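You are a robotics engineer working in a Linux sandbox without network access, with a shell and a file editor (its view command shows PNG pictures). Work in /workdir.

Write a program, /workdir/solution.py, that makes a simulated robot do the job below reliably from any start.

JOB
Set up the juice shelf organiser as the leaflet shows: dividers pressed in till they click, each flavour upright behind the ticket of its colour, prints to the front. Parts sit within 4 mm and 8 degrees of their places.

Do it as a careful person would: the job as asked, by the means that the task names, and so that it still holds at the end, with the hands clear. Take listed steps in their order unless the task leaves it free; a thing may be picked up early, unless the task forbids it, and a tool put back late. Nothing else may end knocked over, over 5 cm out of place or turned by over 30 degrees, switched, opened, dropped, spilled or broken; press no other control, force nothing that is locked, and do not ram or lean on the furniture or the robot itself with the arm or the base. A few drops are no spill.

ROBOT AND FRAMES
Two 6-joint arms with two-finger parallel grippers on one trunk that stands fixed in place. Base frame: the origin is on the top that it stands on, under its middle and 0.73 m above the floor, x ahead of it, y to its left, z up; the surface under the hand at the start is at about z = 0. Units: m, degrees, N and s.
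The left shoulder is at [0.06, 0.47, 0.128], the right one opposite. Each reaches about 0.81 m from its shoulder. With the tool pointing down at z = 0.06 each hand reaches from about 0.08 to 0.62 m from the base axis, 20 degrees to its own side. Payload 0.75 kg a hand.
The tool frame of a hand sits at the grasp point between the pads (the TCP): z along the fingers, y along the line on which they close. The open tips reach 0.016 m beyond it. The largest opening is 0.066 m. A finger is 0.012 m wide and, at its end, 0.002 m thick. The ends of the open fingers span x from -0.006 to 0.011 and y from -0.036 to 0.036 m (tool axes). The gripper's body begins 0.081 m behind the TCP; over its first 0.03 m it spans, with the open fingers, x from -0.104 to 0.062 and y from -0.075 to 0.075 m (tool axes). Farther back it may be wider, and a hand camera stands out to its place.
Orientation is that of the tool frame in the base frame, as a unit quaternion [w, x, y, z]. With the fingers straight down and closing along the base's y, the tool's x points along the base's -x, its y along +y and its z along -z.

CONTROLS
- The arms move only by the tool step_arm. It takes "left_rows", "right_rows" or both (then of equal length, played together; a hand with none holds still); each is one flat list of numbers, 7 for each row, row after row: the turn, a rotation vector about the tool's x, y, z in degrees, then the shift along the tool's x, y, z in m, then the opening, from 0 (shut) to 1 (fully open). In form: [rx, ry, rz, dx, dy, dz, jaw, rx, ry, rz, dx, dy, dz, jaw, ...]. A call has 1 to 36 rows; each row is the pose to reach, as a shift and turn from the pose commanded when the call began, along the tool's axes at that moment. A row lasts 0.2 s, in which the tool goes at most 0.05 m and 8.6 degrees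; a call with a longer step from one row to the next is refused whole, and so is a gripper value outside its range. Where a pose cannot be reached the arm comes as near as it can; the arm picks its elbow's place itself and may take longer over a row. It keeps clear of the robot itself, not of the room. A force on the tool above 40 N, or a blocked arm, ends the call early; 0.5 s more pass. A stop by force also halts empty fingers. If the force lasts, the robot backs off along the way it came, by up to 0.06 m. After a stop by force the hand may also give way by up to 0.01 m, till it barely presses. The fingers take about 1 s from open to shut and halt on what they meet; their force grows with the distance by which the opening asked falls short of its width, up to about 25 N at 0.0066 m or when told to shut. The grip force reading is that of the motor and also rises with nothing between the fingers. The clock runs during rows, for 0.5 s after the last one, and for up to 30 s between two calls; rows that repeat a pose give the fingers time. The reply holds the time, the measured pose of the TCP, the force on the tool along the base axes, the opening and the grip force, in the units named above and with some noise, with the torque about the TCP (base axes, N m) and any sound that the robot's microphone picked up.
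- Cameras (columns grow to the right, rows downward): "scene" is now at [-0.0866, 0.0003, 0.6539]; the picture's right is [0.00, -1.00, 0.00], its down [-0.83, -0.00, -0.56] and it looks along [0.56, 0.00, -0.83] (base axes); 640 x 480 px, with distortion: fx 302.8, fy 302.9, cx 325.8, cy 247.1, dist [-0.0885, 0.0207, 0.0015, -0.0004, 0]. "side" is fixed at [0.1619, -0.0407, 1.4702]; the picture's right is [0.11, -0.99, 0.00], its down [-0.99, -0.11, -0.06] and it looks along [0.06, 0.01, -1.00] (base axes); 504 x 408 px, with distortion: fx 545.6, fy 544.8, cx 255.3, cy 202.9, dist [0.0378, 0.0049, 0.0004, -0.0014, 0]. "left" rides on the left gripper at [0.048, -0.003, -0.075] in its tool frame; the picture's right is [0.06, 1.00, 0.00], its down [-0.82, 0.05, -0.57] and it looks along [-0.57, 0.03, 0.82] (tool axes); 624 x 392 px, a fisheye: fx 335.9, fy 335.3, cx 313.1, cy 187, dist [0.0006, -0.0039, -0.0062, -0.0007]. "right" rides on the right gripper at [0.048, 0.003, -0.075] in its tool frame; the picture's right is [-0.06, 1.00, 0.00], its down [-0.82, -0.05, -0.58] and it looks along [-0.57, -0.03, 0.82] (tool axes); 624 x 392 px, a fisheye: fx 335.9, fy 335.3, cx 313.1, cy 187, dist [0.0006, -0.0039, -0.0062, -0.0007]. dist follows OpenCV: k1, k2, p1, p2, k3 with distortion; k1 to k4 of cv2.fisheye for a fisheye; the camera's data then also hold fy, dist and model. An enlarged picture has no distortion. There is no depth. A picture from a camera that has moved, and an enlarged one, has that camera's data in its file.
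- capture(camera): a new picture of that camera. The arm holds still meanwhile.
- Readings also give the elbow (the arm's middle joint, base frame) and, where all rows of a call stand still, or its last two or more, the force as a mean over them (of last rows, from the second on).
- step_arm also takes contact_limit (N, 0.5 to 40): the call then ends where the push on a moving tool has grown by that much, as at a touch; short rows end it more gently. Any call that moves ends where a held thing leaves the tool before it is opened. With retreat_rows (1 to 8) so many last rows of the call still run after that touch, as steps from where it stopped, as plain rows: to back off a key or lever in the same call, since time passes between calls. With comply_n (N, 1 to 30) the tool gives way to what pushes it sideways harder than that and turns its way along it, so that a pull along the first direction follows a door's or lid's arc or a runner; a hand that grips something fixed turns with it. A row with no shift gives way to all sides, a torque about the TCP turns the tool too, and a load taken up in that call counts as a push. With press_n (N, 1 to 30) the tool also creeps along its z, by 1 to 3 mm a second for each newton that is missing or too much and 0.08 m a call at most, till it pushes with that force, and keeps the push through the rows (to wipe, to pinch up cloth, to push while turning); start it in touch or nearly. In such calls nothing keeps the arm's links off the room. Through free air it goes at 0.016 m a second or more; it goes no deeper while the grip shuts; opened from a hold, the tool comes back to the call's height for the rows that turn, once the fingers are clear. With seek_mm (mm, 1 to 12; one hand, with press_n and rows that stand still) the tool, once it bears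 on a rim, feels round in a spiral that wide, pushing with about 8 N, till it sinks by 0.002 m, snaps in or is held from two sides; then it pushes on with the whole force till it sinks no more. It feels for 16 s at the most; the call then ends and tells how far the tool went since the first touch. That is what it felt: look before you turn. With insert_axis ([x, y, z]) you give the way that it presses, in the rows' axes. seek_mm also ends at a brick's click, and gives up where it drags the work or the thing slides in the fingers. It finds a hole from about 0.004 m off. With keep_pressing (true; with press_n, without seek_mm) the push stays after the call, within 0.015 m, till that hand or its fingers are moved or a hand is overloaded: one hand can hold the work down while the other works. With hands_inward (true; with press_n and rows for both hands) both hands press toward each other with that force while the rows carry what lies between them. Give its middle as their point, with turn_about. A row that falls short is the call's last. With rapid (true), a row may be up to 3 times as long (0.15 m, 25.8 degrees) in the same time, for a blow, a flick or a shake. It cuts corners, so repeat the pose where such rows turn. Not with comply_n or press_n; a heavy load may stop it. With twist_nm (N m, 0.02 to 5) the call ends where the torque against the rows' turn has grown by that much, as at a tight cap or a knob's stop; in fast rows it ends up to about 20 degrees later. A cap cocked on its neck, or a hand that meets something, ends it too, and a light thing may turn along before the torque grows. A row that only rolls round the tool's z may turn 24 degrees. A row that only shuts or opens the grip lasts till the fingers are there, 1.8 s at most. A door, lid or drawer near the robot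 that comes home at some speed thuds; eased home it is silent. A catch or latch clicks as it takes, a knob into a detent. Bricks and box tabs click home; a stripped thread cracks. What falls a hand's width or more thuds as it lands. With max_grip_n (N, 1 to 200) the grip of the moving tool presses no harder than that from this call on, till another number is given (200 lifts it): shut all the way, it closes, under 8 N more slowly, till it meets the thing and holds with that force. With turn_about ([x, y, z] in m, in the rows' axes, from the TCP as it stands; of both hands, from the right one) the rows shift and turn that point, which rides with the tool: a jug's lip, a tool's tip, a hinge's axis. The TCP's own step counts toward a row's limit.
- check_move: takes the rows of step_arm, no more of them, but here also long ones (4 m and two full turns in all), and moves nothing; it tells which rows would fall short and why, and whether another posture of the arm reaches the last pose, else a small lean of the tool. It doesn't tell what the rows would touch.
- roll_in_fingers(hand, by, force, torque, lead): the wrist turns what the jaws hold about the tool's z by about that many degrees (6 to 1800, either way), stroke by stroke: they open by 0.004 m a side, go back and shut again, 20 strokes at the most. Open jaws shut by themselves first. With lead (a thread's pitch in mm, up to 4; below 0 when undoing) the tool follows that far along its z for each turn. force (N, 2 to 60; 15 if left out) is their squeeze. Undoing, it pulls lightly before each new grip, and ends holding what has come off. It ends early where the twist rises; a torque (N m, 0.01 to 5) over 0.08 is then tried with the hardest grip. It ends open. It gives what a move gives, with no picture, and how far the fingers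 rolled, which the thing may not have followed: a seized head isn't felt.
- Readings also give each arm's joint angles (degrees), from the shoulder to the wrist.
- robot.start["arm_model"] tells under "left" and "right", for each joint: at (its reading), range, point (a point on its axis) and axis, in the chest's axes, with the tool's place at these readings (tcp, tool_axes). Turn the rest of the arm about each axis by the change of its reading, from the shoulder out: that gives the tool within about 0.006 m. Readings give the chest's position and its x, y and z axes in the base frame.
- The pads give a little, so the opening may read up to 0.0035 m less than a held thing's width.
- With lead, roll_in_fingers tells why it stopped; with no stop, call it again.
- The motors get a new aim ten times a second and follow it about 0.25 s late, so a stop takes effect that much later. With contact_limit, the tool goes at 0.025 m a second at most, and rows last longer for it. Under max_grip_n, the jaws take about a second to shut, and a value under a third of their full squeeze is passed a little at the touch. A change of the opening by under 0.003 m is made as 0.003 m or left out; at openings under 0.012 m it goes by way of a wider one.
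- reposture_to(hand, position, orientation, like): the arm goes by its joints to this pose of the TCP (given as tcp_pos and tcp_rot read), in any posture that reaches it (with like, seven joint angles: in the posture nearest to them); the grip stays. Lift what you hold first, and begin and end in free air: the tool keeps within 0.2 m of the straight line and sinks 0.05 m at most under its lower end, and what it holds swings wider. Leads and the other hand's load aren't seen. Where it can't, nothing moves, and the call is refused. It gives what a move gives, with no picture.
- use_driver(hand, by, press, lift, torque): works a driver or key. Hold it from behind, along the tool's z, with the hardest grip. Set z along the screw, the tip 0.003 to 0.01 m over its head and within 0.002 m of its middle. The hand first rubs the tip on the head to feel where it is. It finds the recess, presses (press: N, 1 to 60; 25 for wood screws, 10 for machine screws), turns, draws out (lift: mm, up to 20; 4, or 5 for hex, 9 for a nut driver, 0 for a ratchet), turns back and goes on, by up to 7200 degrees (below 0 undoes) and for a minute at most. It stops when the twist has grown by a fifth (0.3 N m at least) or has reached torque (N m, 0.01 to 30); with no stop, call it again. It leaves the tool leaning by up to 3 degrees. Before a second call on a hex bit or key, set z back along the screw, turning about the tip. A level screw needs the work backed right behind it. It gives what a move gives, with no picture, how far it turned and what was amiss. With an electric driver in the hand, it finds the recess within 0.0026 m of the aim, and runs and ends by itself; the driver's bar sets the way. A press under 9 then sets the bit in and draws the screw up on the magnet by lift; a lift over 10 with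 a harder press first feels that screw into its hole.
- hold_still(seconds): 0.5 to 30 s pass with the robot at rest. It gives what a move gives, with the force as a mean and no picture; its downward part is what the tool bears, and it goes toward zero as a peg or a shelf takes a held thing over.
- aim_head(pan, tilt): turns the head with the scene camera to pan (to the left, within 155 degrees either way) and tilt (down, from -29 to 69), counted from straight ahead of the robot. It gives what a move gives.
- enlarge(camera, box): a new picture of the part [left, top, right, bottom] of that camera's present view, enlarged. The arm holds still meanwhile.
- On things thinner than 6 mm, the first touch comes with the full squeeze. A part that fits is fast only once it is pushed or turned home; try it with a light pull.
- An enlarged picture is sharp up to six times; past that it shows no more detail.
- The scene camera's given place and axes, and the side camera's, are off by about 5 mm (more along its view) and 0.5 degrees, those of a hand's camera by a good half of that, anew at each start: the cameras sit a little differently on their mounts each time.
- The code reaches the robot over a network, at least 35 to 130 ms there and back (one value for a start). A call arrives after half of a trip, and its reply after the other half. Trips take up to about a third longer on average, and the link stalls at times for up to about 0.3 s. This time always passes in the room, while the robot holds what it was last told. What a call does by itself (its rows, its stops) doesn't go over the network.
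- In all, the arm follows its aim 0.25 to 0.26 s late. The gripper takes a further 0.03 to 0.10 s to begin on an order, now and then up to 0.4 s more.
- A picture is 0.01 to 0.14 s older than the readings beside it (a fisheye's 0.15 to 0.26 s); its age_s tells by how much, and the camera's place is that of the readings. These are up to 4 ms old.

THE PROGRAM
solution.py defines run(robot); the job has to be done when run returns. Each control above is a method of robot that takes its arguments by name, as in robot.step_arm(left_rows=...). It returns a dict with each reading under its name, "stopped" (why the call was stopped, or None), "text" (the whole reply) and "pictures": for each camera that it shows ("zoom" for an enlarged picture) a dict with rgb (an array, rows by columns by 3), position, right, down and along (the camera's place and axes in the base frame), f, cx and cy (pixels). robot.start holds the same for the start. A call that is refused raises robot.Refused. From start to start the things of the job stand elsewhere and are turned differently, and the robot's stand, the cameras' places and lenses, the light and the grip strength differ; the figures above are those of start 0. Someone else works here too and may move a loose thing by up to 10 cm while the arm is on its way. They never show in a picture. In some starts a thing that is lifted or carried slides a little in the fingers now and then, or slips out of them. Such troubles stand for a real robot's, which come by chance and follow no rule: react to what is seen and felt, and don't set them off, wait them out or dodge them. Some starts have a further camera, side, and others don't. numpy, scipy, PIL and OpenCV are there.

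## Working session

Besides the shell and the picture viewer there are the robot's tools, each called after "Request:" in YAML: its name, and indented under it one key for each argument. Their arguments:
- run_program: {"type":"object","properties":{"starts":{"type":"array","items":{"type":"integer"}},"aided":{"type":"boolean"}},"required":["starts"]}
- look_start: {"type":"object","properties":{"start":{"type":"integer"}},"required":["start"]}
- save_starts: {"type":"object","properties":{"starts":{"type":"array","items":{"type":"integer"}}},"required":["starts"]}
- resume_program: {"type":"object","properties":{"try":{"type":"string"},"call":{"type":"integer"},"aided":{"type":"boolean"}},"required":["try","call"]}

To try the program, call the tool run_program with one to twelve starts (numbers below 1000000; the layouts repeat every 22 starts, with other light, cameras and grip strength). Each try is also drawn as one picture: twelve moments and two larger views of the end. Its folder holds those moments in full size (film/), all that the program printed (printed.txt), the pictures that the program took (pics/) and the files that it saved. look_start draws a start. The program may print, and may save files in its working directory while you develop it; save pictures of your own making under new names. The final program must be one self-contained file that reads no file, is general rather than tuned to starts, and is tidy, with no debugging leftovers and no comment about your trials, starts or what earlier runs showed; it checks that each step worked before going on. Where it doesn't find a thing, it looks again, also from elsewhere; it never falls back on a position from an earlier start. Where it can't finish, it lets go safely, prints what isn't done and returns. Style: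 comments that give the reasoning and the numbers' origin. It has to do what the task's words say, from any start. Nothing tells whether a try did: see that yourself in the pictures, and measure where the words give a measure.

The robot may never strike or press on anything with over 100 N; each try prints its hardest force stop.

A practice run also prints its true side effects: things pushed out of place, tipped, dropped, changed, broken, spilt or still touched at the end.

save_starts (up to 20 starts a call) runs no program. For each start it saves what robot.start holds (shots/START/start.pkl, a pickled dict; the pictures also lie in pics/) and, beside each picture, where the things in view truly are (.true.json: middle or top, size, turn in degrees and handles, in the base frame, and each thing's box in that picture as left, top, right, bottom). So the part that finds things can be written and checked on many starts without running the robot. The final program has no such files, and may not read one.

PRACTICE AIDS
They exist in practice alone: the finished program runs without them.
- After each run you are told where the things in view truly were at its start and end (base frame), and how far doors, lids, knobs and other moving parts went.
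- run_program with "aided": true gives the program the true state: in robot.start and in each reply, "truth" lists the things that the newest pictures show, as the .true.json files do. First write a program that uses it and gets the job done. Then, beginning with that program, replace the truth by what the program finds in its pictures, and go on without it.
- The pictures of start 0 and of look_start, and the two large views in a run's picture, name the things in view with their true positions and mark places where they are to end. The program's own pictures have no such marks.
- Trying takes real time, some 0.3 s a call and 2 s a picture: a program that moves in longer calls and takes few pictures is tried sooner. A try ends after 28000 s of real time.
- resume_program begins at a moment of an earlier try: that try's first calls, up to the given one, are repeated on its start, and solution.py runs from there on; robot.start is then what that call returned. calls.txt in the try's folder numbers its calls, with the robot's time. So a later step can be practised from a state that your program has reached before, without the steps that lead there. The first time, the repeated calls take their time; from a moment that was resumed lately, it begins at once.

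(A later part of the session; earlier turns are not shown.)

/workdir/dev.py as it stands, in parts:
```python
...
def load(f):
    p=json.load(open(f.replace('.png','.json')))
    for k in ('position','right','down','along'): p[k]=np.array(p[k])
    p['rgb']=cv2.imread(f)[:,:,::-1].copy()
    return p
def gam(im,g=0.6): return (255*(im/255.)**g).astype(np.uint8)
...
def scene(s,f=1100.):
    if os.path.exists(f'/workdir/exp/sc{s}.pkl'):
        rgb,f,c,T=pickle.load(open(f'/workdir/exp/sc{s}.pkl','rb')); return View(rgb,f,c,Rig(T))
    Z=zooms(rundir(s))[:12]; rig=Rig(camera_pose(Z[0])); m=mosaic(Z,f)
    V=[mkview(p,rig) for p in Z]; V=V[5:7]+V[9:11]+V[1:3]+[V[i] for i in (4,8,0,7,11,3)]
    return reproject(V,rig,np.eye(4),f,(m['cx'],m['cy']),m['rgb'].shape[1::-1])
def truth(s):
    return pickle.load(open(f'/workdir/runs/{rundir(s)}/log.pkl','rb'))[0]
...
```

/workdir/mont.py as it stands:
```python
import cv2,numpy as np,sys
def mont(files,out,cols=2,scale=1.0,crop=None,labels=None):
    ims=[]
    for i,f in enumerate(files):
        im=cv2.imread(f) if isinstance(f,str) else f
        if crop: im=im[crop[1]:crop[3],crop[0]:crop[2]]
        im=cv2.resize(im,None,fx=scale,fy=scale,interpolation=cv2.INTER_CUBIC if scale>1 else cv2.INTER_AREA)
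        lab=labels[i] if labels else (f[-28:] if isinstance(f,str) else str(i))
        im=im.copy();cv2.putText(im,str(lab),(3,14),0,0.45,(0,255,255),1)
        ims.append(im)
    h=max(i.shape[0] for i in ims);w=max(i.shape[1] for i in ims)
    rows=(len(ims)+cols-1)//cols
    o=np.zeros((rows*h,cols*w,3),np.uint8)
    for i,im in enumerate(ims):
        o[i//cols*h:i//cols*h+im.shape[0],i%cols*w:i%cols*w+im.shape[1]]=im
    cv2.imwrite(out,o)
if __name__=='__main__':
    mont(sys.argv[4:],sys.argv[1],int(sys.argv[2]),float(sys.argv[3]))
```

View /workdir/v/a.png

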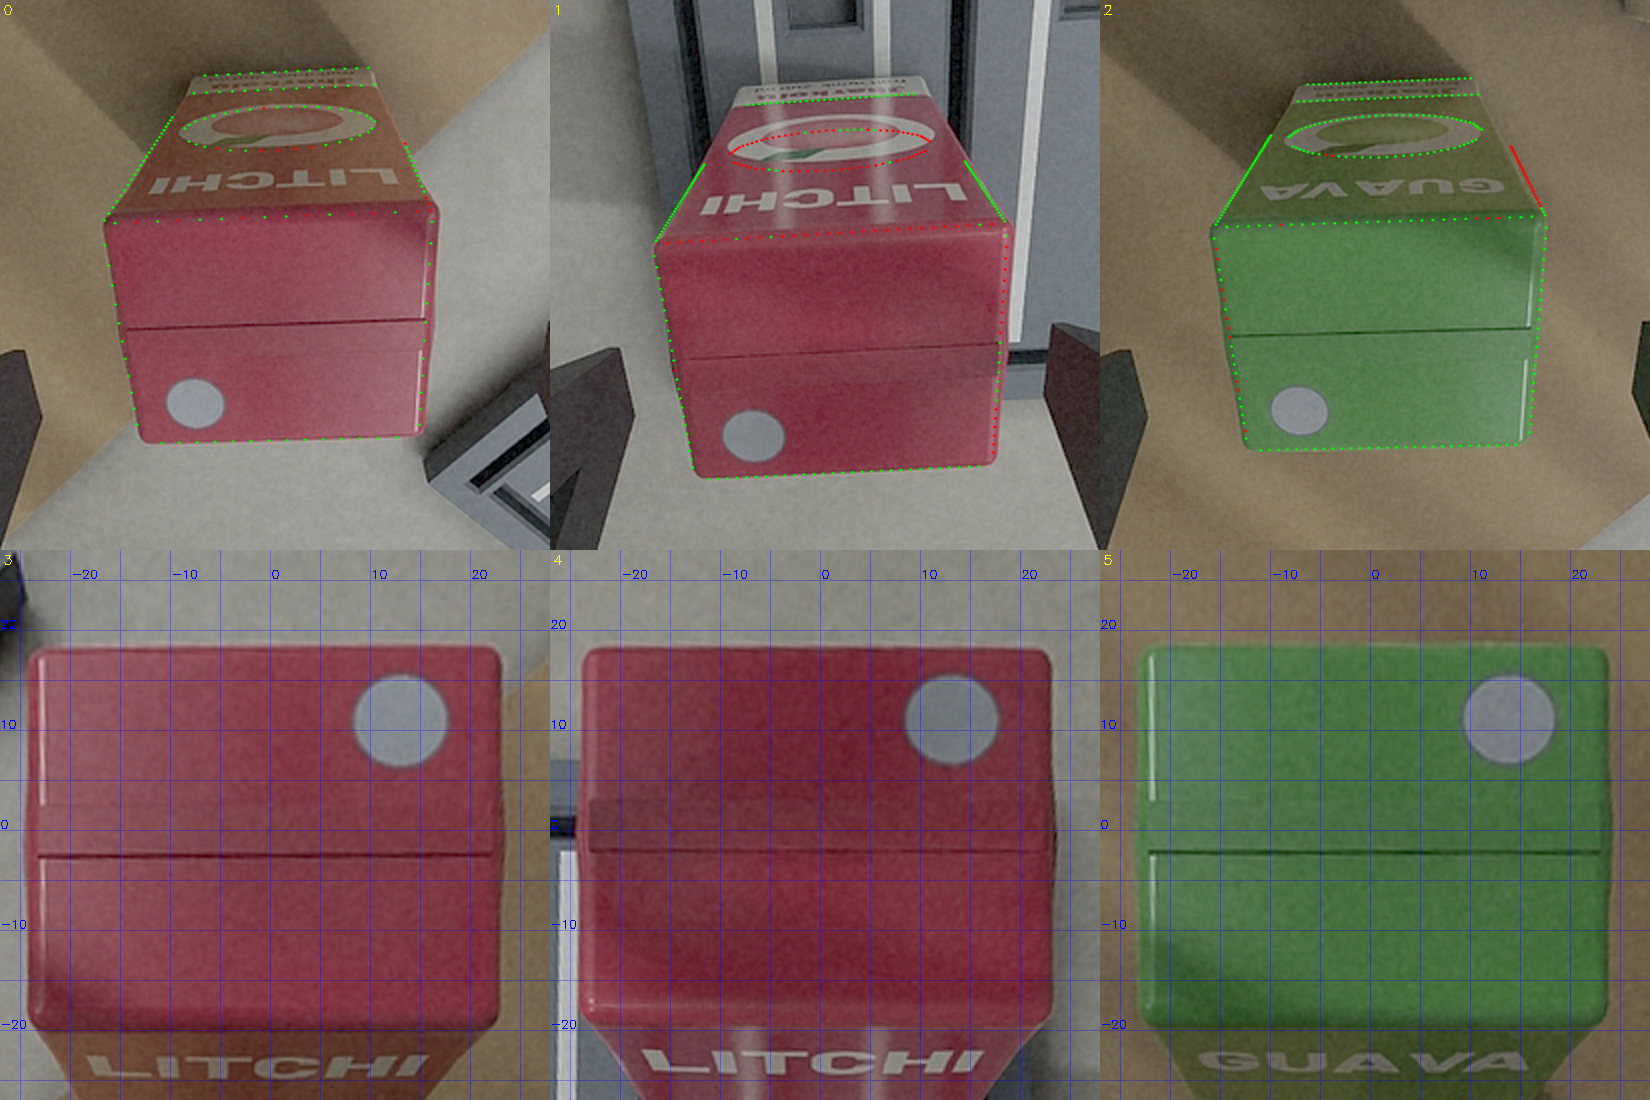

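```bash
cd /workdir
./py - <<'E'
from dev import *
L=pickle.load(open('runs/006_start20/log.pkl','rb')); print(list(L))
ims=[cv2.resize(gam(L[k]['rgb'])[:,:,::-1],(640,480)) for k in L if k in('tick','div')]
for s in (6,14,16,10): ims.append(cv2.resize(gam(scene(s).rgb[100:1150,400:2100])[:,:,::-1],(640,480),interpolation=cv2.INTER_AREA))
mont(ims,'v/a.png',3,1)
for s in (6,7,14,16,21): print(s,[(t['centre'],t['tilt']) for t in truth(s) if 'carton' in t['name']])
F=pickle.load(open('exp/flat.pkl','rb')); print(type(F)); print(open('exp/t3.py').read())
E
```

```text
[{'f0': {'pic': {'position': array([-0.09,  0.  ,  0.66]), 'right': array([ 0.04, -1.  ,  0.  ]), 'down': array([-0.82, -0.03, -0.58]), 'along': array([ 0.58,  0.02, -0.82]), 'f': 2211.0, 'cx': 1081.5, 'cy': 590.5, 'age_s': 0.054, 'rgb': array([[[  7,   6,   4],
        [  5,   4,   3],
        [  4,   2,   1],
        ...,
        [ 33,  30,  28],
        [ 35,  33,  30],
        [ 30,  27,  26]],

       [[ 10,   8,   7],
        [  7,   5,   2],
        [  7,   6,   5],
        ...,
        [ 34,  31,  28],
        [ 31,  30,  29],
        [ 31,  29,  28]],

       [[ 11,   9,   8],
        [  6,   5,   4],
        [  5,   6,   4],
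        ...,
        [ 32,  29,  29],
        [ 32,  28,  29],
        [ 33,  30,  30]],

       ...,

       [[ 62,  55,  44],
        [ 62,  54,  42],
        [ 58,  49,  39],
        ...,
        [126, 104,  72],
        [127, 104,  73],
        [124, 103,  72]],

       [[ 62,  54,  41],
        [ 61,  51,  40],
        [ 58,  50,  39],
        ...,
        [129, 105,  73],
        [129, 106,  75],
        [127, 105,  73]],

       [[ 57,  47,  36],
        [ 64,  53,  42],
        [ 62,  53,  42],
        ...,
        [128, 103,  73],
        [130, 104,  74],
        [129, 104,  73]]], shape=(480, 640, 3), dtype=uint8)}, 'read': array([[-0.82,  0.  ,  0.57,  0.3 ],
       [ 0.01,  1.  ,  0.01,  0.2 ],
       [-0.57,  0.02, -0.82,  0.25],
       [ 0.  ,  0.  ,  0.  ,  1.  ]]), 'q': array([-1.14, -0.19,  1.83,  0.57,  1.27, -1.24]), 'w': 0.066}, 'f0w': {'pic': {'position': array([-0.09,  0.  ,  0.66]), 'right': array([ 0.04, -1.  ,  0.  ]), 'down': array([-0.82, -0.03, -0.58]), 'along': array([ 0.58,  0.02, -0.82]), 'f': 920.9, 'cx': 677.9, 'cy': 408.7, 'age_s': 0.037, 'rgb': array([[[103, 101,  98],
        [113, 112, 106],
        [113, 111, 105],
        ...,
        [147, 142, 130],
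        [146, 140, 127],
        [145, 140, 129]],

       [[113, 111, 108],
        [114, 113, 106],
        [116, 113, 106],
        ...,
        [147, 142, 132],
        [145, 139, 127],
        [143, 136, 126]],

       [[119, 116, 112],
        [116, 114, 108],
        [115, 111, 106],
        ...,
        [149, 144, 135],
        [148, 142, 132],
        [147, 139, 129]],

       ...,

       [[215, 202, 176],
        [214, 202, 176],
        [215, 202, 176],
        ...,
        [ 87,  90,  91],
        [ 87,  90,  90],
        [ 86,  89,  89]],

       [[218, 204, 177],
        [217, 202, 176],
        [217, 204, 178],
        ...,
        [ 77,  80,  81],
        [ 78,  81,  83],
        [ 74,  77,  79]],

       [[219, 205, 179],
        [215, 202, 177],
        [215, 204, 178],
        ...,
        [ 68,  69,  73],
        [ 67,  69,  74],
        [ 64,  67,  71]]], shape=(480, 640, 3), dtype=uint8)}, 'read': array([[-0.82,  0.  ,  0.57,  0.3 ],
       [ 0.01,  1.  ,  0.01,  0.2 ],
       [-0.57,  0.02, -0.82,  0.25],
       [ 0.  ,  0.  ,  0.  ,  1.  ]]), 'q': array([-1.14, -0.19,  1.83,  0.57,  1.27, -1.24]), 'w': 0.066}, 'f1': {'pic': {'position': array([-0.09,  0.  ,  0.66]), 'right': array([ 0.04, -1.  ,  0.  ]), 'down': array([-0.82, -0.03, -0.58]), 'along': array([ 0.58,  0.02, -0.82]), 'f': 2211.0, 'cx': 1081.5, 'cy': 590.5, 'age_s': 0.028, 'rgb': array([[[  6,   4,   3],
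        [  9,   7,   6],
        [  7,   7,   6],
        ...,
        [ 29,  27,  28],
        [ 31,  31,  30],
        [ 32,  32,  31]],

       [[ 11,   9,   7],
        [  7,   7,   5],
        [  4,   5,   2],
        ...,
        [ 33,  30,  30],
        [ 32,  32,  31],
        [ 30,  30,  29]],

       [[  8,   7,   6],
        [  4,   4,   3],
        [  2,   2,   1],
        ...,
        [ 34,  31,  30],
        [ 33,  31,  29],
        [ 28,  28,  26]],

       ...,

       [[ 63,  55,  43],
        [ 64,  56,  45],
        [ 62,  54,  43],
        ...,
        [126, 101,  70],
        [131, 104,  74],
        [128, 101,  71]],

       [[ 63,  55,  44],
        [ 62,  53,  44],
        [ 60,  52,  41],
        ...,
        [129, 103,  74],
        [127, 101,  70],
        [124,  99,  68]],

       [[ 67,  57,  45],
        [ 65,  55,  44],
        [ 60,  51,  41],
        ...,
        [129, 103,  74],
        [128, 102,  73],
        [128, 102,  73]]], shape=(480, 640, 3), dtype=uint8)}, 'read': array([[-0.82,  0.  ,  0.57,  0.3 ],
       [ 0.01,  1.  ,  0.01,  0.2 ],
       [-0.57,  0.01, -0.82,  0.25],
       [ 0.  ,  0.  ,  0.  ,  1.  ]]), 'q': array([-1.14, -0.19,  1.84,  0.58,  1.27, -1.25]), 'w': 0.0}, 'f1w': {'pic': {'position': array([-0.09,  0.  ,  0.66]), 'right': array([ 0.04, -1.  ,  0.  ]), 'down': array([-0.82, -0.03, -0.58]), 'along': array([ 0.58,  0.02, -0.82]), 'f': 915.0, 'cx': 677.3, 'cy': 406.1, 'age_s': 0.044, 'rgb': array([[[109, 108, 102],
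        [122, 119, 113],
        [119, 117, 111],
        ...,
        [150, 143, 133],
        [147, 141, 131],
        [152, 143, 136]],

       [[121, 118, 113],
        [119, 118, 113],
        [120, 117, 111],
        ...,
        [148, 143, 132],
        [149, 143, 133],
        [150, 144, 134]],

       [[118, 116, 111],
        [117, 117, 111],
        [117, 116, 111],
        ...,
        [149, 142, 132],
        [148, 142, 132],
        [151, 146, 136]],

       ...,

       [[220, 207, 181],
        [221, 208, 181],
        [222, 210, 183],
        ...,
        [ 61,  64,  66],
        [ 63,  65,  68],
        [ 65,  67,  70]],

       [[223, 209, 183],
        [223, 210, 183],
        [223, 210, 184],
        ...,
        [ 35,  37,  40],
        [ 33,  34,  37],
        [ 34,  36,  38]],

       [[222, 209, 188],
        [226, 213, 189],
        [225, 212, 188],
        ...,
        [ 16,  19,  22],
        [ 12,  15,  15],
        [ 10,  15,  15]]], shape=(480, 640, 3), dtype=uint8)}, 'read': array([[-0.82,  0.  ,  0.57,  0.3 ],
       [ 0.01,  1.  ,  0.01,  0.2 ],
       [-0.57,  0.01, -0.82,  0.25],
       [ 0.  ,  0.  ,  0.  ,  1.  ]]), 'q': array([-1.14, -0.19,  1.84,  0.58,  1.27, -1.25]), 'w': 0.0}, 'f2': {'pic': {'position': array([-0.09,  0.  ,  0.66]), 'right': array([ 0.04, -1.  ,  0.  ]), 'down': array([-0.82, -0.03, -0.58]), 'along': array([ 0.58,  0.02, -0.82]), 'f': 2211.0, 'cx': 1085.2, 'cy': 590.5, 'age_s': 0.024, 'rgb': array([[[  3,   2,   1],
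        [  6,   5,   4],
        [  7,   7,   6],
        ...,
        [102,  97,  90],
        [ 36,  32,  29],
        [ 26,  25,  24]],

       [[  4,   2,   2],
        [  5,   3,   3],
        [  4,   5,   3],
        ...,
        [107, 100,  94],
        [ 37,  33,  30],
        [ 25,  25,  24]],

       [[  5,   3,   2],
        [  4,   3,   2],
        [  3,   4,   3],
        ...,
        [115, 109, 101],
        [ 42,  38,  35],
        [ 27,  25,  24]],

       ...,

       [[ 65,  55,  44],
        [ 68,  59,  46],
        [ 66,  57,  46],
        ...,
        [128, 104,  74],
        [125, 101,  71],
        [125, 101,  71]],

       [[ 67,  57,  45],
        [ 69,  59,  47],
        [ 66,  57,  43],
        ...,
        [127, 103,  71],
        [122,  99,  69],
        [123,  99,  70]],

       [[ 66,  55,  44],
        [ 65,  57,  45],
        [ 68,  58,  46],
        ...,
        [125, 102,  70],
        [124, 101,  71],
        [121,  97,  68]]], shape=(480, 640, 3), dtype=uint8)}, 'read': array([[-0.  ,  0.82,  0.57,  0.3 ],
       [ 1.  , -0.  ,  0.01,  0.2 ],
       [ 0.01,  0.57, -0.82,  0.25],
       [ 0.  ,  0.  ,  0.  ,  1.  ]]), 'q': array([-1.14, -0.19,  1.84,  0.58,  1.27,  0.32]), 'w': 0.0}, 'f2w': {'pic': {'position': array([-0.09,  0.  ,  0.66]), 'right': array([ 0.04, -1.  ,  0.  ]), 'down': array([-0.82, -0.03, -0.58]), 'along': array([ 0.58,  0.02, -0.82]), 'f': 915.0, 'cx': 677.3, 'cy': 406.1, 'age_s': 0.04, 'rgb': array([[[111, 108, 105],
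        [121, 119, 114],
        [119, 116, 111],
        ...,
        [150, 143, 134],
        [149, 143, 133],
        [151, 146, 134]],

       [[117, 115, 112],
        [118, 115, 110],
        [119, 115, 111],
        ...,
        [152, 144, 136],
        [151, 144, 135],
        [153, 146, 135]],

       [[114, 112, 108],
        [118, 113, 108],
        [120, 115, 111],
        ...,
        [153, 144, 135],
        [152, 144, 135],
        [153, 148, 137]],

       ...,

       [[221, 211, 185],
        [219, 206, 180],
        [219, 208, 181],
        ...,
        [ 62,  67,  69],
        [ 59,  62,  63],
        [ 62,  65,  67]],

       [[223, 212, 186],
        [220, 208, 183],
        [223, 212, 186],
        ...,
        [ 38,  41,  43],
        [ 37,  39,  40],
        [ 37,  41,  40]],

       [[223, 211, 189],
        [222, 212, 186],
        [224, 213, 187],
        ...,
        [ 18,  20,  22],
        [ 21,  22,  22],
        [ 15,  20,  17]]], shape=(480, 640, 3), dtype=uint8)}, 'read': array([[-0.  ,  0.82,  0.57,  0.3 ],
       [ 1.  , -0.  ,  0.01,  0.2 ],
       [ 0.01,  0.57, -0.82,  0.25],
       [ 0.  ,  0.  ,  0.  ,  1.  ]]), 'q': array([-1.14, -0.19,  1.84,  0.58,  1.27,  0.32]), 'w': 0.0}, 'f3': {'pic': {'position': array([-0.09,  0.  ,  0.66]), 'right': array([ 0.04, -1.  ,  0.  ]), 'down': array([-0.82, -0.03, -0.58]), 'along': array([ 0.58,  0.02, -0.82]), 'f': 2211.0, 'cx': 1085.2, 'cy': 590.5, 'age_s': 0.035, 'rgb': array([[[  0,   0,   0],
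        [  0,   0,   0],
        [  1,   0,   1],
        ...,
        [106,  99,  92],
        [ 35,  33,  30],
        [ 29,  25,  25]],

       [[  3,   3,   2],
        [  3,   1,   4],
        [  3,   2,   4],
        ...,
        [107, 101,  94],
        [ 37,  35,  31],
        [ 27,  24,  23]],

       [[  5,   3,   4],
        [  7,   5,   6],
        [  6,   4,   4],
        ...,
        [115, 108, 102],
        [ 43,  39,  35],
        [ 28,  24,  24]],

       ...,

       [[ 68,  58,  45],
        [ 66,  57,  45],
        [ 68,  57,  46],
        ...,
        [124, 100,  69],
        [128, 104,  74],
        [128, 102,  73]],

       [[ 72,  61,  47],
        [ 71,  60,  47],
        [ 69,  58,  46],
        ...,
        [126, 103,  72],
        [127, 103,  73],
        [128, 104,  74]],

       [[ 68,  55,  43],
        [ 73,  61,  49],
        [ 71,  60,  49],
        ...,
        [127, 104,  73],
        [125, 101,  71],
        [125, 103,  71]]], shape=(480, 640, 3), dtype=uint8)}, 'read': array([[-0.  ,  0.82,  0.57,  0.3 ],
       [ 1.  , -0.  ,  0.01,  0.2 ],
       [ 0.01,  0.57, -0.82,  0.25],
       [ 0.  ,  0.  ,  0.  ,  1.  ]]), 'q': array([-1.14, -0.19,  1.84,  0.58,  1.27,  0.32]), 'w': 0.066}, 'f3w': {'pic': {'position': array([-0.09,  0.  ,  0.66]), 'right': array([ 0.04, -1.  ,  0.  ]), 'down': array([-0.82, -0.03, -0.58]), 'along': array([ 0.58,  0.02, -0.82]), 'f': 915.0, 'cx': 677.3, 'cy': 406.1, 'age_s': 0.052, 'rgb': array([[[111, 107, 105],
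        [115, 112, 107],
        [116, 113, 107],
        ...,
        [147, 140, 132],
        [148, 141, 130],
        [151, 147, 135]],

       [[121, 119, 113],
        [117, 116, 109],
        [117, 115, 109],
        ...,
        [150, 143, 134],
        [149, 144, 132],
        [149, 144, 133]],

       [[122, 118, 112],
        [119, 116, 110],
        [118, 117, 110],
        ...,
        [152, 146, 136],
        [151, 146, 134],
        [152, 149, 137]],

       ...,

       [[219, 206, 181],
        [217, 207, 180],
        [219, 207, 181],
        ...,
        [ 60,  61,  65],
        [ 58,  58,  61],
        [ 60,  58,  62]],

       [[222, 208, 184],
        [220, 208, 183],
        [221, 209, 184],
        ...,
        [ 36,  37,  41],
        [ 33,  34,  36],
        [ 33,  36,  37]],

       [[225, 212, 187],
        [224, 211, 186],
        [225, 212, 186],
        ...,
        [ 21,  24,  27],
        [ 20,  21,  23],
        [ 16,  19,  21]]], shape=(480, 640, 3), dtype=uint8)}, 'read': array([[-0.  ,  0.82,  0.57,  0.3 ],
       [ 1.  , -0.  ,  0.01,  0.2 ],
       [ 0.01,  0.57, -0.82,  0.25],
       [ 0.  ,  0.  ,  0.  ,  1.  ]]), 'q': array([-1.14, -0.19,  1.84,  0.58,  1.27,  0.32]), 'w': 0.066}, 'f4': {'pic': {'position': array([-0.09,  0.  ,  0.66]), 'right': array([ 0.04, -1.  ,  0.  ]), 'down': array([-0.82, -0.03, -0.58]), 'along': array([ 0.58,  0.02, -0.82]), 'f': 2177.4, 'cx': 1073.6, 'cy': 588.9, 'age_s': 0.033, 'rgb': array([[[  4,   5,   2],
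        [  4,   5,   2],
        [  4,   4,   3],
        ...,
        [ 30,  29,  27],
        [ 30,  29,  25],
        [ 33,  32,  28]],

       [[  5,   3,   5],
        [  6,   7,   5],
        [  7,   7,   5],
        ...,
        [ 31,  28,  27],
        [ 32,  28,  26],
        [ 32,  29,  26]],

       [[  6,   4,   5],
        [  7,   8,   6],
        [  8,   8,   8],
        ...,
        [ 31,  28,  28],
        [ 32,  28,  28],
        [ 32,  30,  28]],

       ...,

       [[ 75,  62,  51],
        [ 73,  63,  51],
        [ 71,  61,  47],
        ...,
        [126, 102,  70],
        [125, 101,  70],
        [128, 103,  73]],

       [[ 75,  65,  50],
        [ 75,  65,  51],
        [ 76,  65,  50],
        ...,
        [125, 100,  69],
        [126, 103,  69],
        [127, 103,  70]],

       [[ 70,  62,  46],
        [ 70,  59,  45],
        [ 74,  61,  49],
        ...,
        [127, 102,  72],
        [126, 101,  68],
        [125, 100,  69]]], shape=(480, 640, 3), dtype=uint8)}, 'read': array([[-0.57,  0.59,  0.57,  0.3 ],
       [ 0.72,  0.7 ,  0.01,  0.2 ],
       [-0.4 ,  0.41, -0.82,  0.25],
       [ 0.  ,  0.  ,  0.  ,  1.  ]]), 'q': array([-1.14, -0.19,  1.84,  0.58,  1.27, -0.45]), 'w': 0.033}, 'f4w': {'pic': {'position': array([-0.09,  0.  ,  0.66]), 'right': array([ 0.04, -1.  ,  0.  ]), 'down': array([-0.82, -0.03, -0.58]), 'along': array([ 0.58,  0.02, -0.82]), 'f': 920.9, 'cx': 679.6, 'cy': 408.7, 'age_s': 0.049, 'rgb': array([[[108, 103, 101],
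        [114, 110, 107],
        [116, 112, 107],
        ...,
        [151, 144, 133],
        [151, 144, 134],
        [152, 144, 135]],

       [[117, 114, 109],
        [117, 114, 110],
        [119, 114, 110],
        ...,
        [149, 141, 130],
        [149, 141, 131],
        [152, 143, 136]],

       [[120, 118, 111],
        [120, 118, 112],
        [122, 118, 113],
        ...,
        [149, 140, 131],
        [148, 141, 134],
        [149, 142, 135]],

       ...,

       [[224, 211, 183],
        [222, 210, 182],
        [218, 205, 180],
        ...,
        [ 88,  91,  91],
        [ 90,  92,  92],
        [ 89,  92,  93]],

       [[221, 209, 183],
        [217, 205, 178],
        [215, 202, 178],
        ...,
        [ 82,  85,  87],
        [ 78,  81,  82],
        [ 76,  81,  81]],

       [[219, 204, 180],
        [216, 205, 178],
        [216, 204, 178],
        ...,
        [ 70,  72,  75],
        [ 67,  71,  73],
        [ 66,  69,  73]]], shape=(480, 640, 3), dtype=uint8)}, 'read': array([[-0.57,  0.59,  0.57,  0.3 ],
       [ 0.72,  0.7 ,  0.01,  0.2 ],
       [-0.4 ,  0.41, -0.82,  0.25],
       [ 0.  ,  0.  ,  0.  ,  1.  ]]), 'q': array([-1.14, -0.19,  1.84,  0.58,  1.27, -0.45]), 'w': 0.033}, 'f5': {'pic': {'position': array([-0.09,  0.  ,  0.66]), 'right': array([ 0.04, -1.  ,  0.  ]), 'down': array([-0.82, -0.03, -0.58]), 'along': array([ 0.58,  0.02, -0.82]), 'f': 2177.4, 'cx': 1077.2, 'cy': 588.9, 'age_s': 0.037, 'rgb': array([[[  2,   0,   0],
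< truncated lines 512-1810 >
...       [ 94,  89,  79],
        [ 92,  88,  76]],

       ...,

       [[166, 155, 138],
        [163, 152, 136],
        [163, 153, 136],
        ...,
        [ 28,  27,  25],
        [ 27,  25,  26],
        [ 21,  19,  20]],

       [[160, 149, 134],
        [160, 149, 134],
        [161, 151, 133],
        ...,
        [ 27,  26,  24],
        [ 26,  24,  25],
        [ 23,  22,  22]],

       [[163, 154, 137],
        [161, 154, 134],
        [165, 155, 138],
        ...,
        [ 30,  30,  29],
        [ 26,  25,  26],
        [ 22,  22,  22]]], shape=(480, 640, 3), dtype=uint8)}, 'read': None, 'q': None, 'w': None}, 'c0': {'pic': {'position': array([-0.09,  0.  ,  0.66]), 'right': array([ 0.04, -1.  ,  0.  ]), 'down': array([-0.82, -0.03, -0.58]), 'along': array([ 0.58,  0.02, -0.82]), 'f': 2565.7, 'cx': -1017.8, 'cy': 10.8, 'age_s': 0.022, 'rgb': array([[[ 98,  75,  50],
        [ 97,  75,  49],
        [ 97,  75,  50],
        ...,
        [ 76,  72,  65],
        [ 77,  72,  65],
        [ 73,  69,  61]],

       [[ 98,  77,  49],
        [ 95,  75,  46],
        [ 94,  75,  48],
        ...,
        [ 75,  70,  62],
        [ 76,  71,  62],
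        [ 73,  68,  60]],

       [[ 97,  77,  50],
        [ 95,  75,  48],
        [ 94,  75,  48],
        ...,
        [ 70,  66,  58],
        [ 74,  69,  61],
        [ 72,  66,  61]],

       ...,

       [[186, 105,  35],
        [187, 104,  33],
        [194, 108,  34],
        ...,
        [ 94,  73,  48],
        [ 93,  72,  47],
        [ 90,  72,  46]],

       [[183, 101,  36],
        [185, 103,  33],
        [193, 107,  33],
        ...,
        [ 96,  76,  49],
        [ 96,  76,  50],
        [ 94,  73,  48]],

       [[182, 103,  36],
        [186, 103,  36],
        [187, 104,  33],
        ...,
        [ 93,  73,  49],
        [ 93,  73,  49],
        [ 94,  74,  50]]], shape=(480, 640, 3), dtype=uint8)}, 'read': None, 'q': None, 'w': None}, 'c1': {'pic': {'position': array([-0.09,  0.  ,  0.66]), 'right': array([ 0.04, -1.  ,  0.  ]), 'down': array([-0.82, -0.03, -0.58]), 'along': array([ 0.58,  0.02, -0.82]), 'f': 2348.7, 'cx': -938.2, 'cy': -265.7, 'age_s': 0.038, 'rgb': array([[[ 73,  54,  35],
        [ 74,  55,  35],
        [ 76,  57,  36],
        ...,
        [102,  99,  87],
        [107, 102,  90],
        [110, 105,  94]],

       [[ 73,  54,  35],
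        [ 70,  52,  32],
        [ 70,  52,  33],
        ...,
        [103,  99,  87],
        [105,  99,  88],
        [106, 101,  91]],

       [[ 72,  54,  34],
        [ 71,  53,  32],
        [ 72,  53,  34],
        ...,
        [103,  97,  87],
        [102,  97,  88],
        [103,  96,  89]],

       ...,

       [[109,  98,  88],
        [106,  98,  87],
        [103,  96,  83],
        ...,
        [ 29,  28,  26],
        [ 28,  28,  26],
        [ 28,  27,  23]],

       [[110,  99,  87],
        [107,  97,  85],
        [104,  96,  84],
        ...,
        [ 27,  27,  26],
        [ 27,  25,  25],
        [ 27,  26,  24]],

       [[109, 100,  86],
        [108, 100,  87],
        [107,  99,  87],
        ...,
        [ 27,  25,  25],
        [ 28,  25,  26],
        [ 29,  28,  27]]], shape=(480, 640, 3), dtype=uint8)}, 'read': None, 'q': None, 'w': None}, 'c2': {'pic': {'position': array([-0.09,  0.  ,  0.66]), 'right': array([ 0.04, -1.  ,  0.  ]), 'down': array([-0.82, -0.03, -0.58]), 'along': array([ 0.58,  0.02, -0.82]), 'f': 2267.9, 'cx': -574.1, 'cy': -232.5, 'age_s': 0.031, 'rgb': array([[[126, 118, 103],
        [119, 111,  97],
        [122, 112,  99],
        ...,
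        [ 52,  85,  30],
        [ 55,  86,  35],
        [ 57,  90,  38]],

       [[121, 113,  99],
        [116, 108,  96],
        [119, 108,  96],
        ...,
        [ 50,  85,  30],
        [ 52,  86,  34],
        [ 54,  88,  36]],

       [[116, 110,  95],
        [114, 107,  94],
        [119, 111,  99],
        ...,
        [ 52,  86,  32],
        [ 53,  87,  35],
        [ 52,  84,  34]],

       ...,

       [[139, 129, 111],
        [141, 130, 113],
        [141, 131, 114],
        ...,
        [ 88,  84,  71],
        [ 92,  86,  74],
        [ 91,  84,  72]],

       [[140, 132, 113],
        [142, 129, 113],
        [141, 129, 113],
        ...,
        [ 88,  82,  71],
        [ 92,  86,  75],
        [ 96,  86,  77]],

       [[145, 136, 120],
        [143, 134, 118],
        [142, 133, 116],
        ...,
        [ 90,  84,  73],
        [ 94,  86,  76],
        [ 94,  87,  77]]], shape=(480, 640, 3), dtype=uint8)}, 'read': None, 'q': None, 'w': None}, 'c3': {'pic': {'position': array([-0.09,  0.  ,  0.66]), 'right': array([ 0.04, -1.  ,  0.  ]), 'down': array([-0.82, -0.03, -0.58]), 'along': array([ 0.58,  0.02, -0.82]), 'f': 2811.8, 'cx': -1245.5, 'cy': 358.0, 'age_s': 0.024, 'rgb': array([[[96, 91, 80],
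        [95, 89, 81],
        [95, 88, 79],
        ...,
        [93, 86, 80],
        [95, 88, 79],
        [92, 88, 79]],

       [[93, 87, 79],
        [94, 88, 79],
        [96, 90, 81],
        ...,
        [91, 86, 78],
        [93, 88, 80],
        [94, 90, 81]],

       [[97, 91, 81],
        [96, 88, 80],
        [97, 90, 81],
        ...,
        [92, 86, 80],
        [89, 86, 77],
        [95, 89, 79]],

       ...,

       [[83, 63, 40],
        [83, 64, 42],
        [83, 63, 42],
        ...,
        [92, 87, 78],
        [91, 87, 76],
        [90, 88, 78]],

       [[83, 65, 39],
        [84, 65, 42],
        [85, 64, 41],
        ...,
        [92, 86, 77],
        [89, 85, 75],
        [86, 84, 73]],

       [[83, 65, 39],
        [82, 65, 41],
        [87, 66, 42],
        ...,
        [89, 85, 75],
        [89, 85, 74],
        [87, 83, 72]]], shape=(480, 640, 3), dtype=uint8)}, 'read': None, 'q': None, 'w': None}, 'c4': {'pic': {'position': array([-0.09,  0.  ,  0.66]), 'right': array([ 0.04, -1.  ,  0.  ]), 'down': array([-0.82, -0.03, -0.58]), 'along': array([ 0.58,  0.02, -0.82]), 'f': 2424.2, 'cx': -515.5, 'cy': 91.0, 'age_s': 0.041, 'rgb': array([[[116, 110,  97],
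        [115, 109,  96],
        [115, 106,  95],
        ...,
        [ 78,  60,  41],
        [ 75,  55,  36],
        [ 79,  58,  39]],

       [[118, 110,  97],
        [117, 110,  98],
        [118, 109,  96],
        ...,
        [ 79,  60,  38],
        [ 77,  56,  36],
        [ 78,  58,  38]],

       [[115, 108,  96],
        [116, 108,  96],
        [117, 110,  96],
        ...,
        [ 81,  61,  41],
        [ 80,  60,  39],
        [ 79,  58,  38]],

       ...,

       [[136, 126, 112],
        [132, 124, 111],
        [135, 127, 111],
        ...,
        [ 88,  76,  61],
        [ 95,  81,  67],
        [ 90,  76,  63]],

       [[131, 123, 110],
        [132, 124, 111],
        [134, 126, 113],
        ...,
        [ 59,  47,  33],
        [ 79,  64,  51],
        [ 86,  71,  59]],

       [[130, 123, 111],
        [132, 125, 112],
        [136, 128, 115],
        ...,
        [ 28,  16,   5],
        [ 49,  37,  25],
        [ 73,  58,  47]]], shape=(480, 640, 3), dtype=uint8)}, 'read': None, 'q': None, 'w': None}, 'c5': {'pic': {'position': array([-0.09,  0.  ,  0.66]), 'right': array([ 0.04, -1.  ,  0.  ]), 'down': array([-0.82, -0.03, -0.58]), 'along': array([ 0.58,  0.02, -0.82]), 'f': 2915.4, 'cx': -1155.5, 'cy': 608.1, 'age_s': 0.044, 'rgb': array([[[80, 73, 64],
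        [82, 76, 65],
        [80, 75, 66],
        ...,
        [93, 89, 79],
        [95, 90, 79],
        [99, 91, 81]],

       [[74, 72, 61],
        [79, 74, 62],
        [82, 77, 68],
        ...,
        [93, 88, 77],
        [92, 89, 77],
        [94, 90, 78]],

       [[77, 73, 64],
        [80, 75, 65],
        [83, 78, 69],
        ...,
        [95, 89, 78],
        [95, 91, 79],
        [94, 90, 78]],

       ...,

       [[92, 70, 42],
        [91, 69, 43],
        [95, 73, 47],
        ...,
        [83, 79, 70],
        [82, 77, 68],
        [83, 77, 70]],

       [[92, 70, 45],
        [92, 70, 46],
        [95, 73, 48],
        ...,
        [80, 74, 67],
        [82, 76, 68],
        [82, 78, 70]],

       [[88, 66, 42],
        [92, 69, 46],
        [94, 72, 46],
        ...,
        [78, 74, 64],
        [78, 74, 65],
        [81, 76, 69]]], shape=(480, 640, 3), dtype=uint8)}, 'read': None, 'q': None, 'w': None}, 'k0': {'pic': {'position': array([ 0.2 , -0.3 ,  0.32]), 'right': array([0.06, 1.  , 0.  ]), 'down': array([ 0.82, -0.05,  0.57]), 'along': array([ 0.56, -0.03, -0.82]), 'f': 459.4, 'cx': 318.6, 'cy': 465.0, 'age_s': 0.17, 'rgb': array([[[ 24,  22,  21],
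        [ 22,  21,  21],
        [ 23,  23,  21],
        ...,
        [143, 133, 118],
        [144, 134, 118],
        [146, 134, 120]],

       [[ 24,  23,  22],
        [ 22,  22,  20],
        [ 21,  20,  19],
        ...,
        [142, 132, 118],
        [143, 133, 119],
        [142, 131, 117]],

       [[ 22,  20,  21],
        [ 23,  21,  21],
        [ 23,  22,  21],
        ...,
        [142, 131, 117],
        [143, 131, 116],
        [142, 130, 115]],

       ...,

       [[ 13,  12,  13],
        [ 15,  13,  13],
        [ 16,  15,  14],
        ...,
        [ 18,  17,  15],
        [ 20,  20,  18],
        [ 19,  18,  17]],

       [[ 16,  12,  14],
        [ 15,  13,  13],
        [ 14,  13,  12],
        ...,
        [ 20,  18,  16],
        [ 20,  19,  17],
        [ 22,  19,  18]],

       [[ 14,  13,  14],
        [ 13,  13,  11],
        [ 11,  12,  11],
        ...,
        [ 20,  17,  16],
        [ 17,  16,  14],
        [ 20,  17,  15]]], shape=(624, 624, 3), dtype=uint8)}, 'read': array([[-1.  ,  0.  , -0.01,  0.25],
       [ 0.  ,  1.  ,  0.  , -0.3 ],
       [ 0.01, -0.  , -1.  ,  0.25],
       [ 0.  ,  0.  ,  0.  ,  1.  ]]), 'q': array([ 0.73, -0.33,  1.85,  0.01,  1.64,  0.73]), 'w': 0.066}}, [{'name': 'lane deck', 'centre': [0.237, -0.007, 0.008], 'size': [0.224, 0.16, 0.016], 'yaw': 95.0, 'tilt': 0, 'foot_top_z': [0.0, 0.016]}, {'name': 'back stop', 'centre': [0.436, 0.126, 0.018], 'size': [0.036, 0.028, 0.072], 'yaw': 121.0, 'tilt': 90, 'foot_top_z': [0.0, 0.036]}, {'name': 'back stop', 'centre': [0.267, 0.182, 0.044], 'size': [0.036, 0.028, 0.072], 'yaw': 110.0, 'tilt': 0, 'foot_top_z': [0.008, 0.081]}, {'name': 'back stop', 'centre': [0.268, 0.295, 0.044], 'size': [0.036, 0.028, 0.072], 'yaw': 116.0, 'tilt': 0, 'foot_top_z': [0.008, 0.081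]}, {'name': 'guava shelf ticket', 'centre': [0.215, 0.23, 0.031], 'size': [0.05, 0.004, 0.046], 'yaw': -90.0, 'tilt': 0, 'foot_top_z': [0.008, 0.054]}, {'name': 'litchi shelf ticket', 'centre': [0.215, 0.38, 0.031], 'size': [0.05, 0.004, 0.046], 'yaw': -90.0, 'tilt': 0, 'foot_top_z': [0.008, 0.054]}, {'name': 'orange shelf ticket', 'centre': [0.215, 0.305, 0.031], 'size': [0.05, 0.004, 0.046], 'yaw': -90.0, 'tilt': 0, 'foot_top_z': [0.008, 0.054]}, {'name': 'guava drink carton', 'centre': [0.269, -0.337, 0.068], 'size': [0.047, 0.038, 0.12], 'yaw': -48.0, 'tilt': 0, 'foot_top_z': [0.008, 0.128]}, {'name': 'litchi drink carton', 'centre': [0.178, -0.321, 0.068], 'size': [0.047, 0.038, 0.12], 'yaw': -125.0, 'tilt': 0, 'foot_top_z': [0.008, 0.128]}, {'name': 'orange drink carton', 'centre': [0.18, -0.234, 0.068], 'size': [0.047, 0.038, 0.12], 'yaw': 30.0, 'tilt': 0, 'foot_top_z': [0.008, 0.128]}, {'name': 'guava drink carton', 'centre': [0.383, -0.392, 0.068], 'size': [0.047, 0.038, 0.12], 'yaw': 124.0, 'tilt': 0, 'foot_top_z': [0.008, 0.128]}, {'name': 'litchi drink carton', 'centre': [0.287, -0.221, 0.068], 'size': [0.047, 0.038, 0.12], 'yaw': -42.0, 'tilt': 0, 'foot_top_z': [0.008, 0.128]}, {'name': 'orange drink carton', 'centre': [0.465, -0.376, 0.068], 'size': [0.047, 0.038, 0.12], 'yaw': -155.0, 'tilt': 0, 'foot_top_z': [0.008, 0.128]}, {'name': 'lane divider', 'centre': [0.385, 0.41, 0.034], 'size': [0.004, 0.14, 0.052], 'yaw': -90.0, 'tilt': 0, 'foot_top_z': [0.008, 0.06]}, {'name': 'lane divider', 'centre': [0.385, 0.374, 0.034], 'size': [0.004, 0.14, 0.052], 'yaw': -90.0, 'tilt': 0, 'foot_top_z': [0.008, 0.06]}, {'name': 'lane divider', 'centre': [0.385, 0.338, 0.034], 'size': [0.004, 0.14, 0.052], 'yaw': -90.0, 'tilt': 0, 'foot_top_z': [0.008, 0.06]}]]
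6 [([0.106, -0.159, 0.06], 0), ([0.178, -0.15, 0.06], 0), ([0.27, -0.394, 0.068], 0), ([0.464, -0.064, 0.019], 90), ([0.371, -0.493, 0.027], 86), ([0.493, -0.323, 0.068], 0)]
7 [([0.134, -0.296, 0.06], 0), ([0.162, -0.178, 0.06], 0), ([0.256, -0.171, 0.068], 0), ([0.55, -0.481, 0.021], 90), ([0.39, -0.069, 0.035], 90), ([0.37, -0.325, 0.068], 0)]
14 [([0.465, -0.514, 0.023], 90), ([0.19, -0.586, 0.019], 90), ([0.206, -0.255, 0.068], 0), ([0.481, -0.411, 0.068], 0), ([0.331, -0.355, 0.068], 0), ([0.392, -0.322, 0.068], 0)]
16 [([0.168, -0.145, 0.06], 0), ([0.268, -0.234, 0.068], 0), ([0.143, -0.333, 0.024], 90), ([0.547, -0.497, 0.021], 90), ([0.494, -0.165, 0.068], 0), ([0.481, -0.312, 0.068], 0)]
21 [([0.315, -0.294, 0.068], 0), ([0.225, -0.299, 0.068], 0), ([0.17, -0.173, 0.06], 0), ([0.427, -0.474, 0.024], 90), ([0.521, -0.056, 0.019], 90), ([0.513, -0.295, 0.068], 0)]
<class 'dict'>
from dev import *
F=pickle.load(open('exp/flat.pkl','rb')); ims=[]; res={}
def robot_bases(): return [Body(Shape([block(-102,102,-102,102,0,20),block(-75,75,-75,75,0,75),block(-50,50,-50,50,0,150),block(-200,0,-50,50,0,75)]),shift(.06,s*.47,0)) for s in (1,-1)]+[Body(Shape([block(-45,45,-45,45,0,30),block(-25,25,-25,25,0,400)]),np.eye(4))]
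for s in map(int,sys.argv[1:]) if len(sys.argv)>1 else range(22):
    V=scene(s); V.rig.T=F[s][0]; tr=truth(s); V.blockers=[b for a in parked() for b in a.bodies()]+[Body(POST_FOOT,np.eye(4))]
    D,TR,B,L=(Body(sh,T) for sh,T in zip((DECK,TRAY,BOARD,LEAFLET),F[s][1:])); S=stock_on(TR.T)
    d=[t for t in tr if t['name']=='lane deck'][0]; W=flat_pose(*d['centre'][:2],0,d['yaw']*DEG)@inv(D.T)
    t0=time.time(); O=[D,TR,B,L]+S
    C=find_loose(V,FLAVOURS*2,O,[D,TR,B]); t1=time.time()
    P=find_loose(V,['stop']*3,O+C,[D,TR,B]+S); t2=time.time()
    txt=''
    for t in tr:
        if 'carton' in t['name'] or 'stop' in t['name']:
            k='stop' if 'stop' in t['name'] else t['name'].split()[0]
            c=[b for b in C+P if b.tint==k]
            if not c: txt+=f' {k[0]}:NONE'; continue
            b=min(c,key=lambda b:np.linalg.norm(apply(W,b.middle)-t['centre'])); e=np.linalg.norm(apply(W,b.middle)-t['centre'])/MM
            dt=tilt_of(b.T)/DEG-t['tilt']; bad=e>7 or abs(dt)>8
            txt+=f" {k[0]}:{evidence([V],b,O+C+P)[1]:.2f}"+(f"[{e:.0f}mm {dt:.0f}d]" if bad else '')
    print(s,txt,'%.0f %.0f'%(t1-t0,t2-t1),flush=True); res[s]=[(b.tint,b.T) for b in C+P]
    if len(sys.argv)>1: ims.append(draw(V,C+P,O+C+P,s=1,gap=4)[250:1100])
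if ims: mont(ims,'v/a.png',1,.8)
else: pickle.dump(res,open('exp/loose.pkl','wb'))
```

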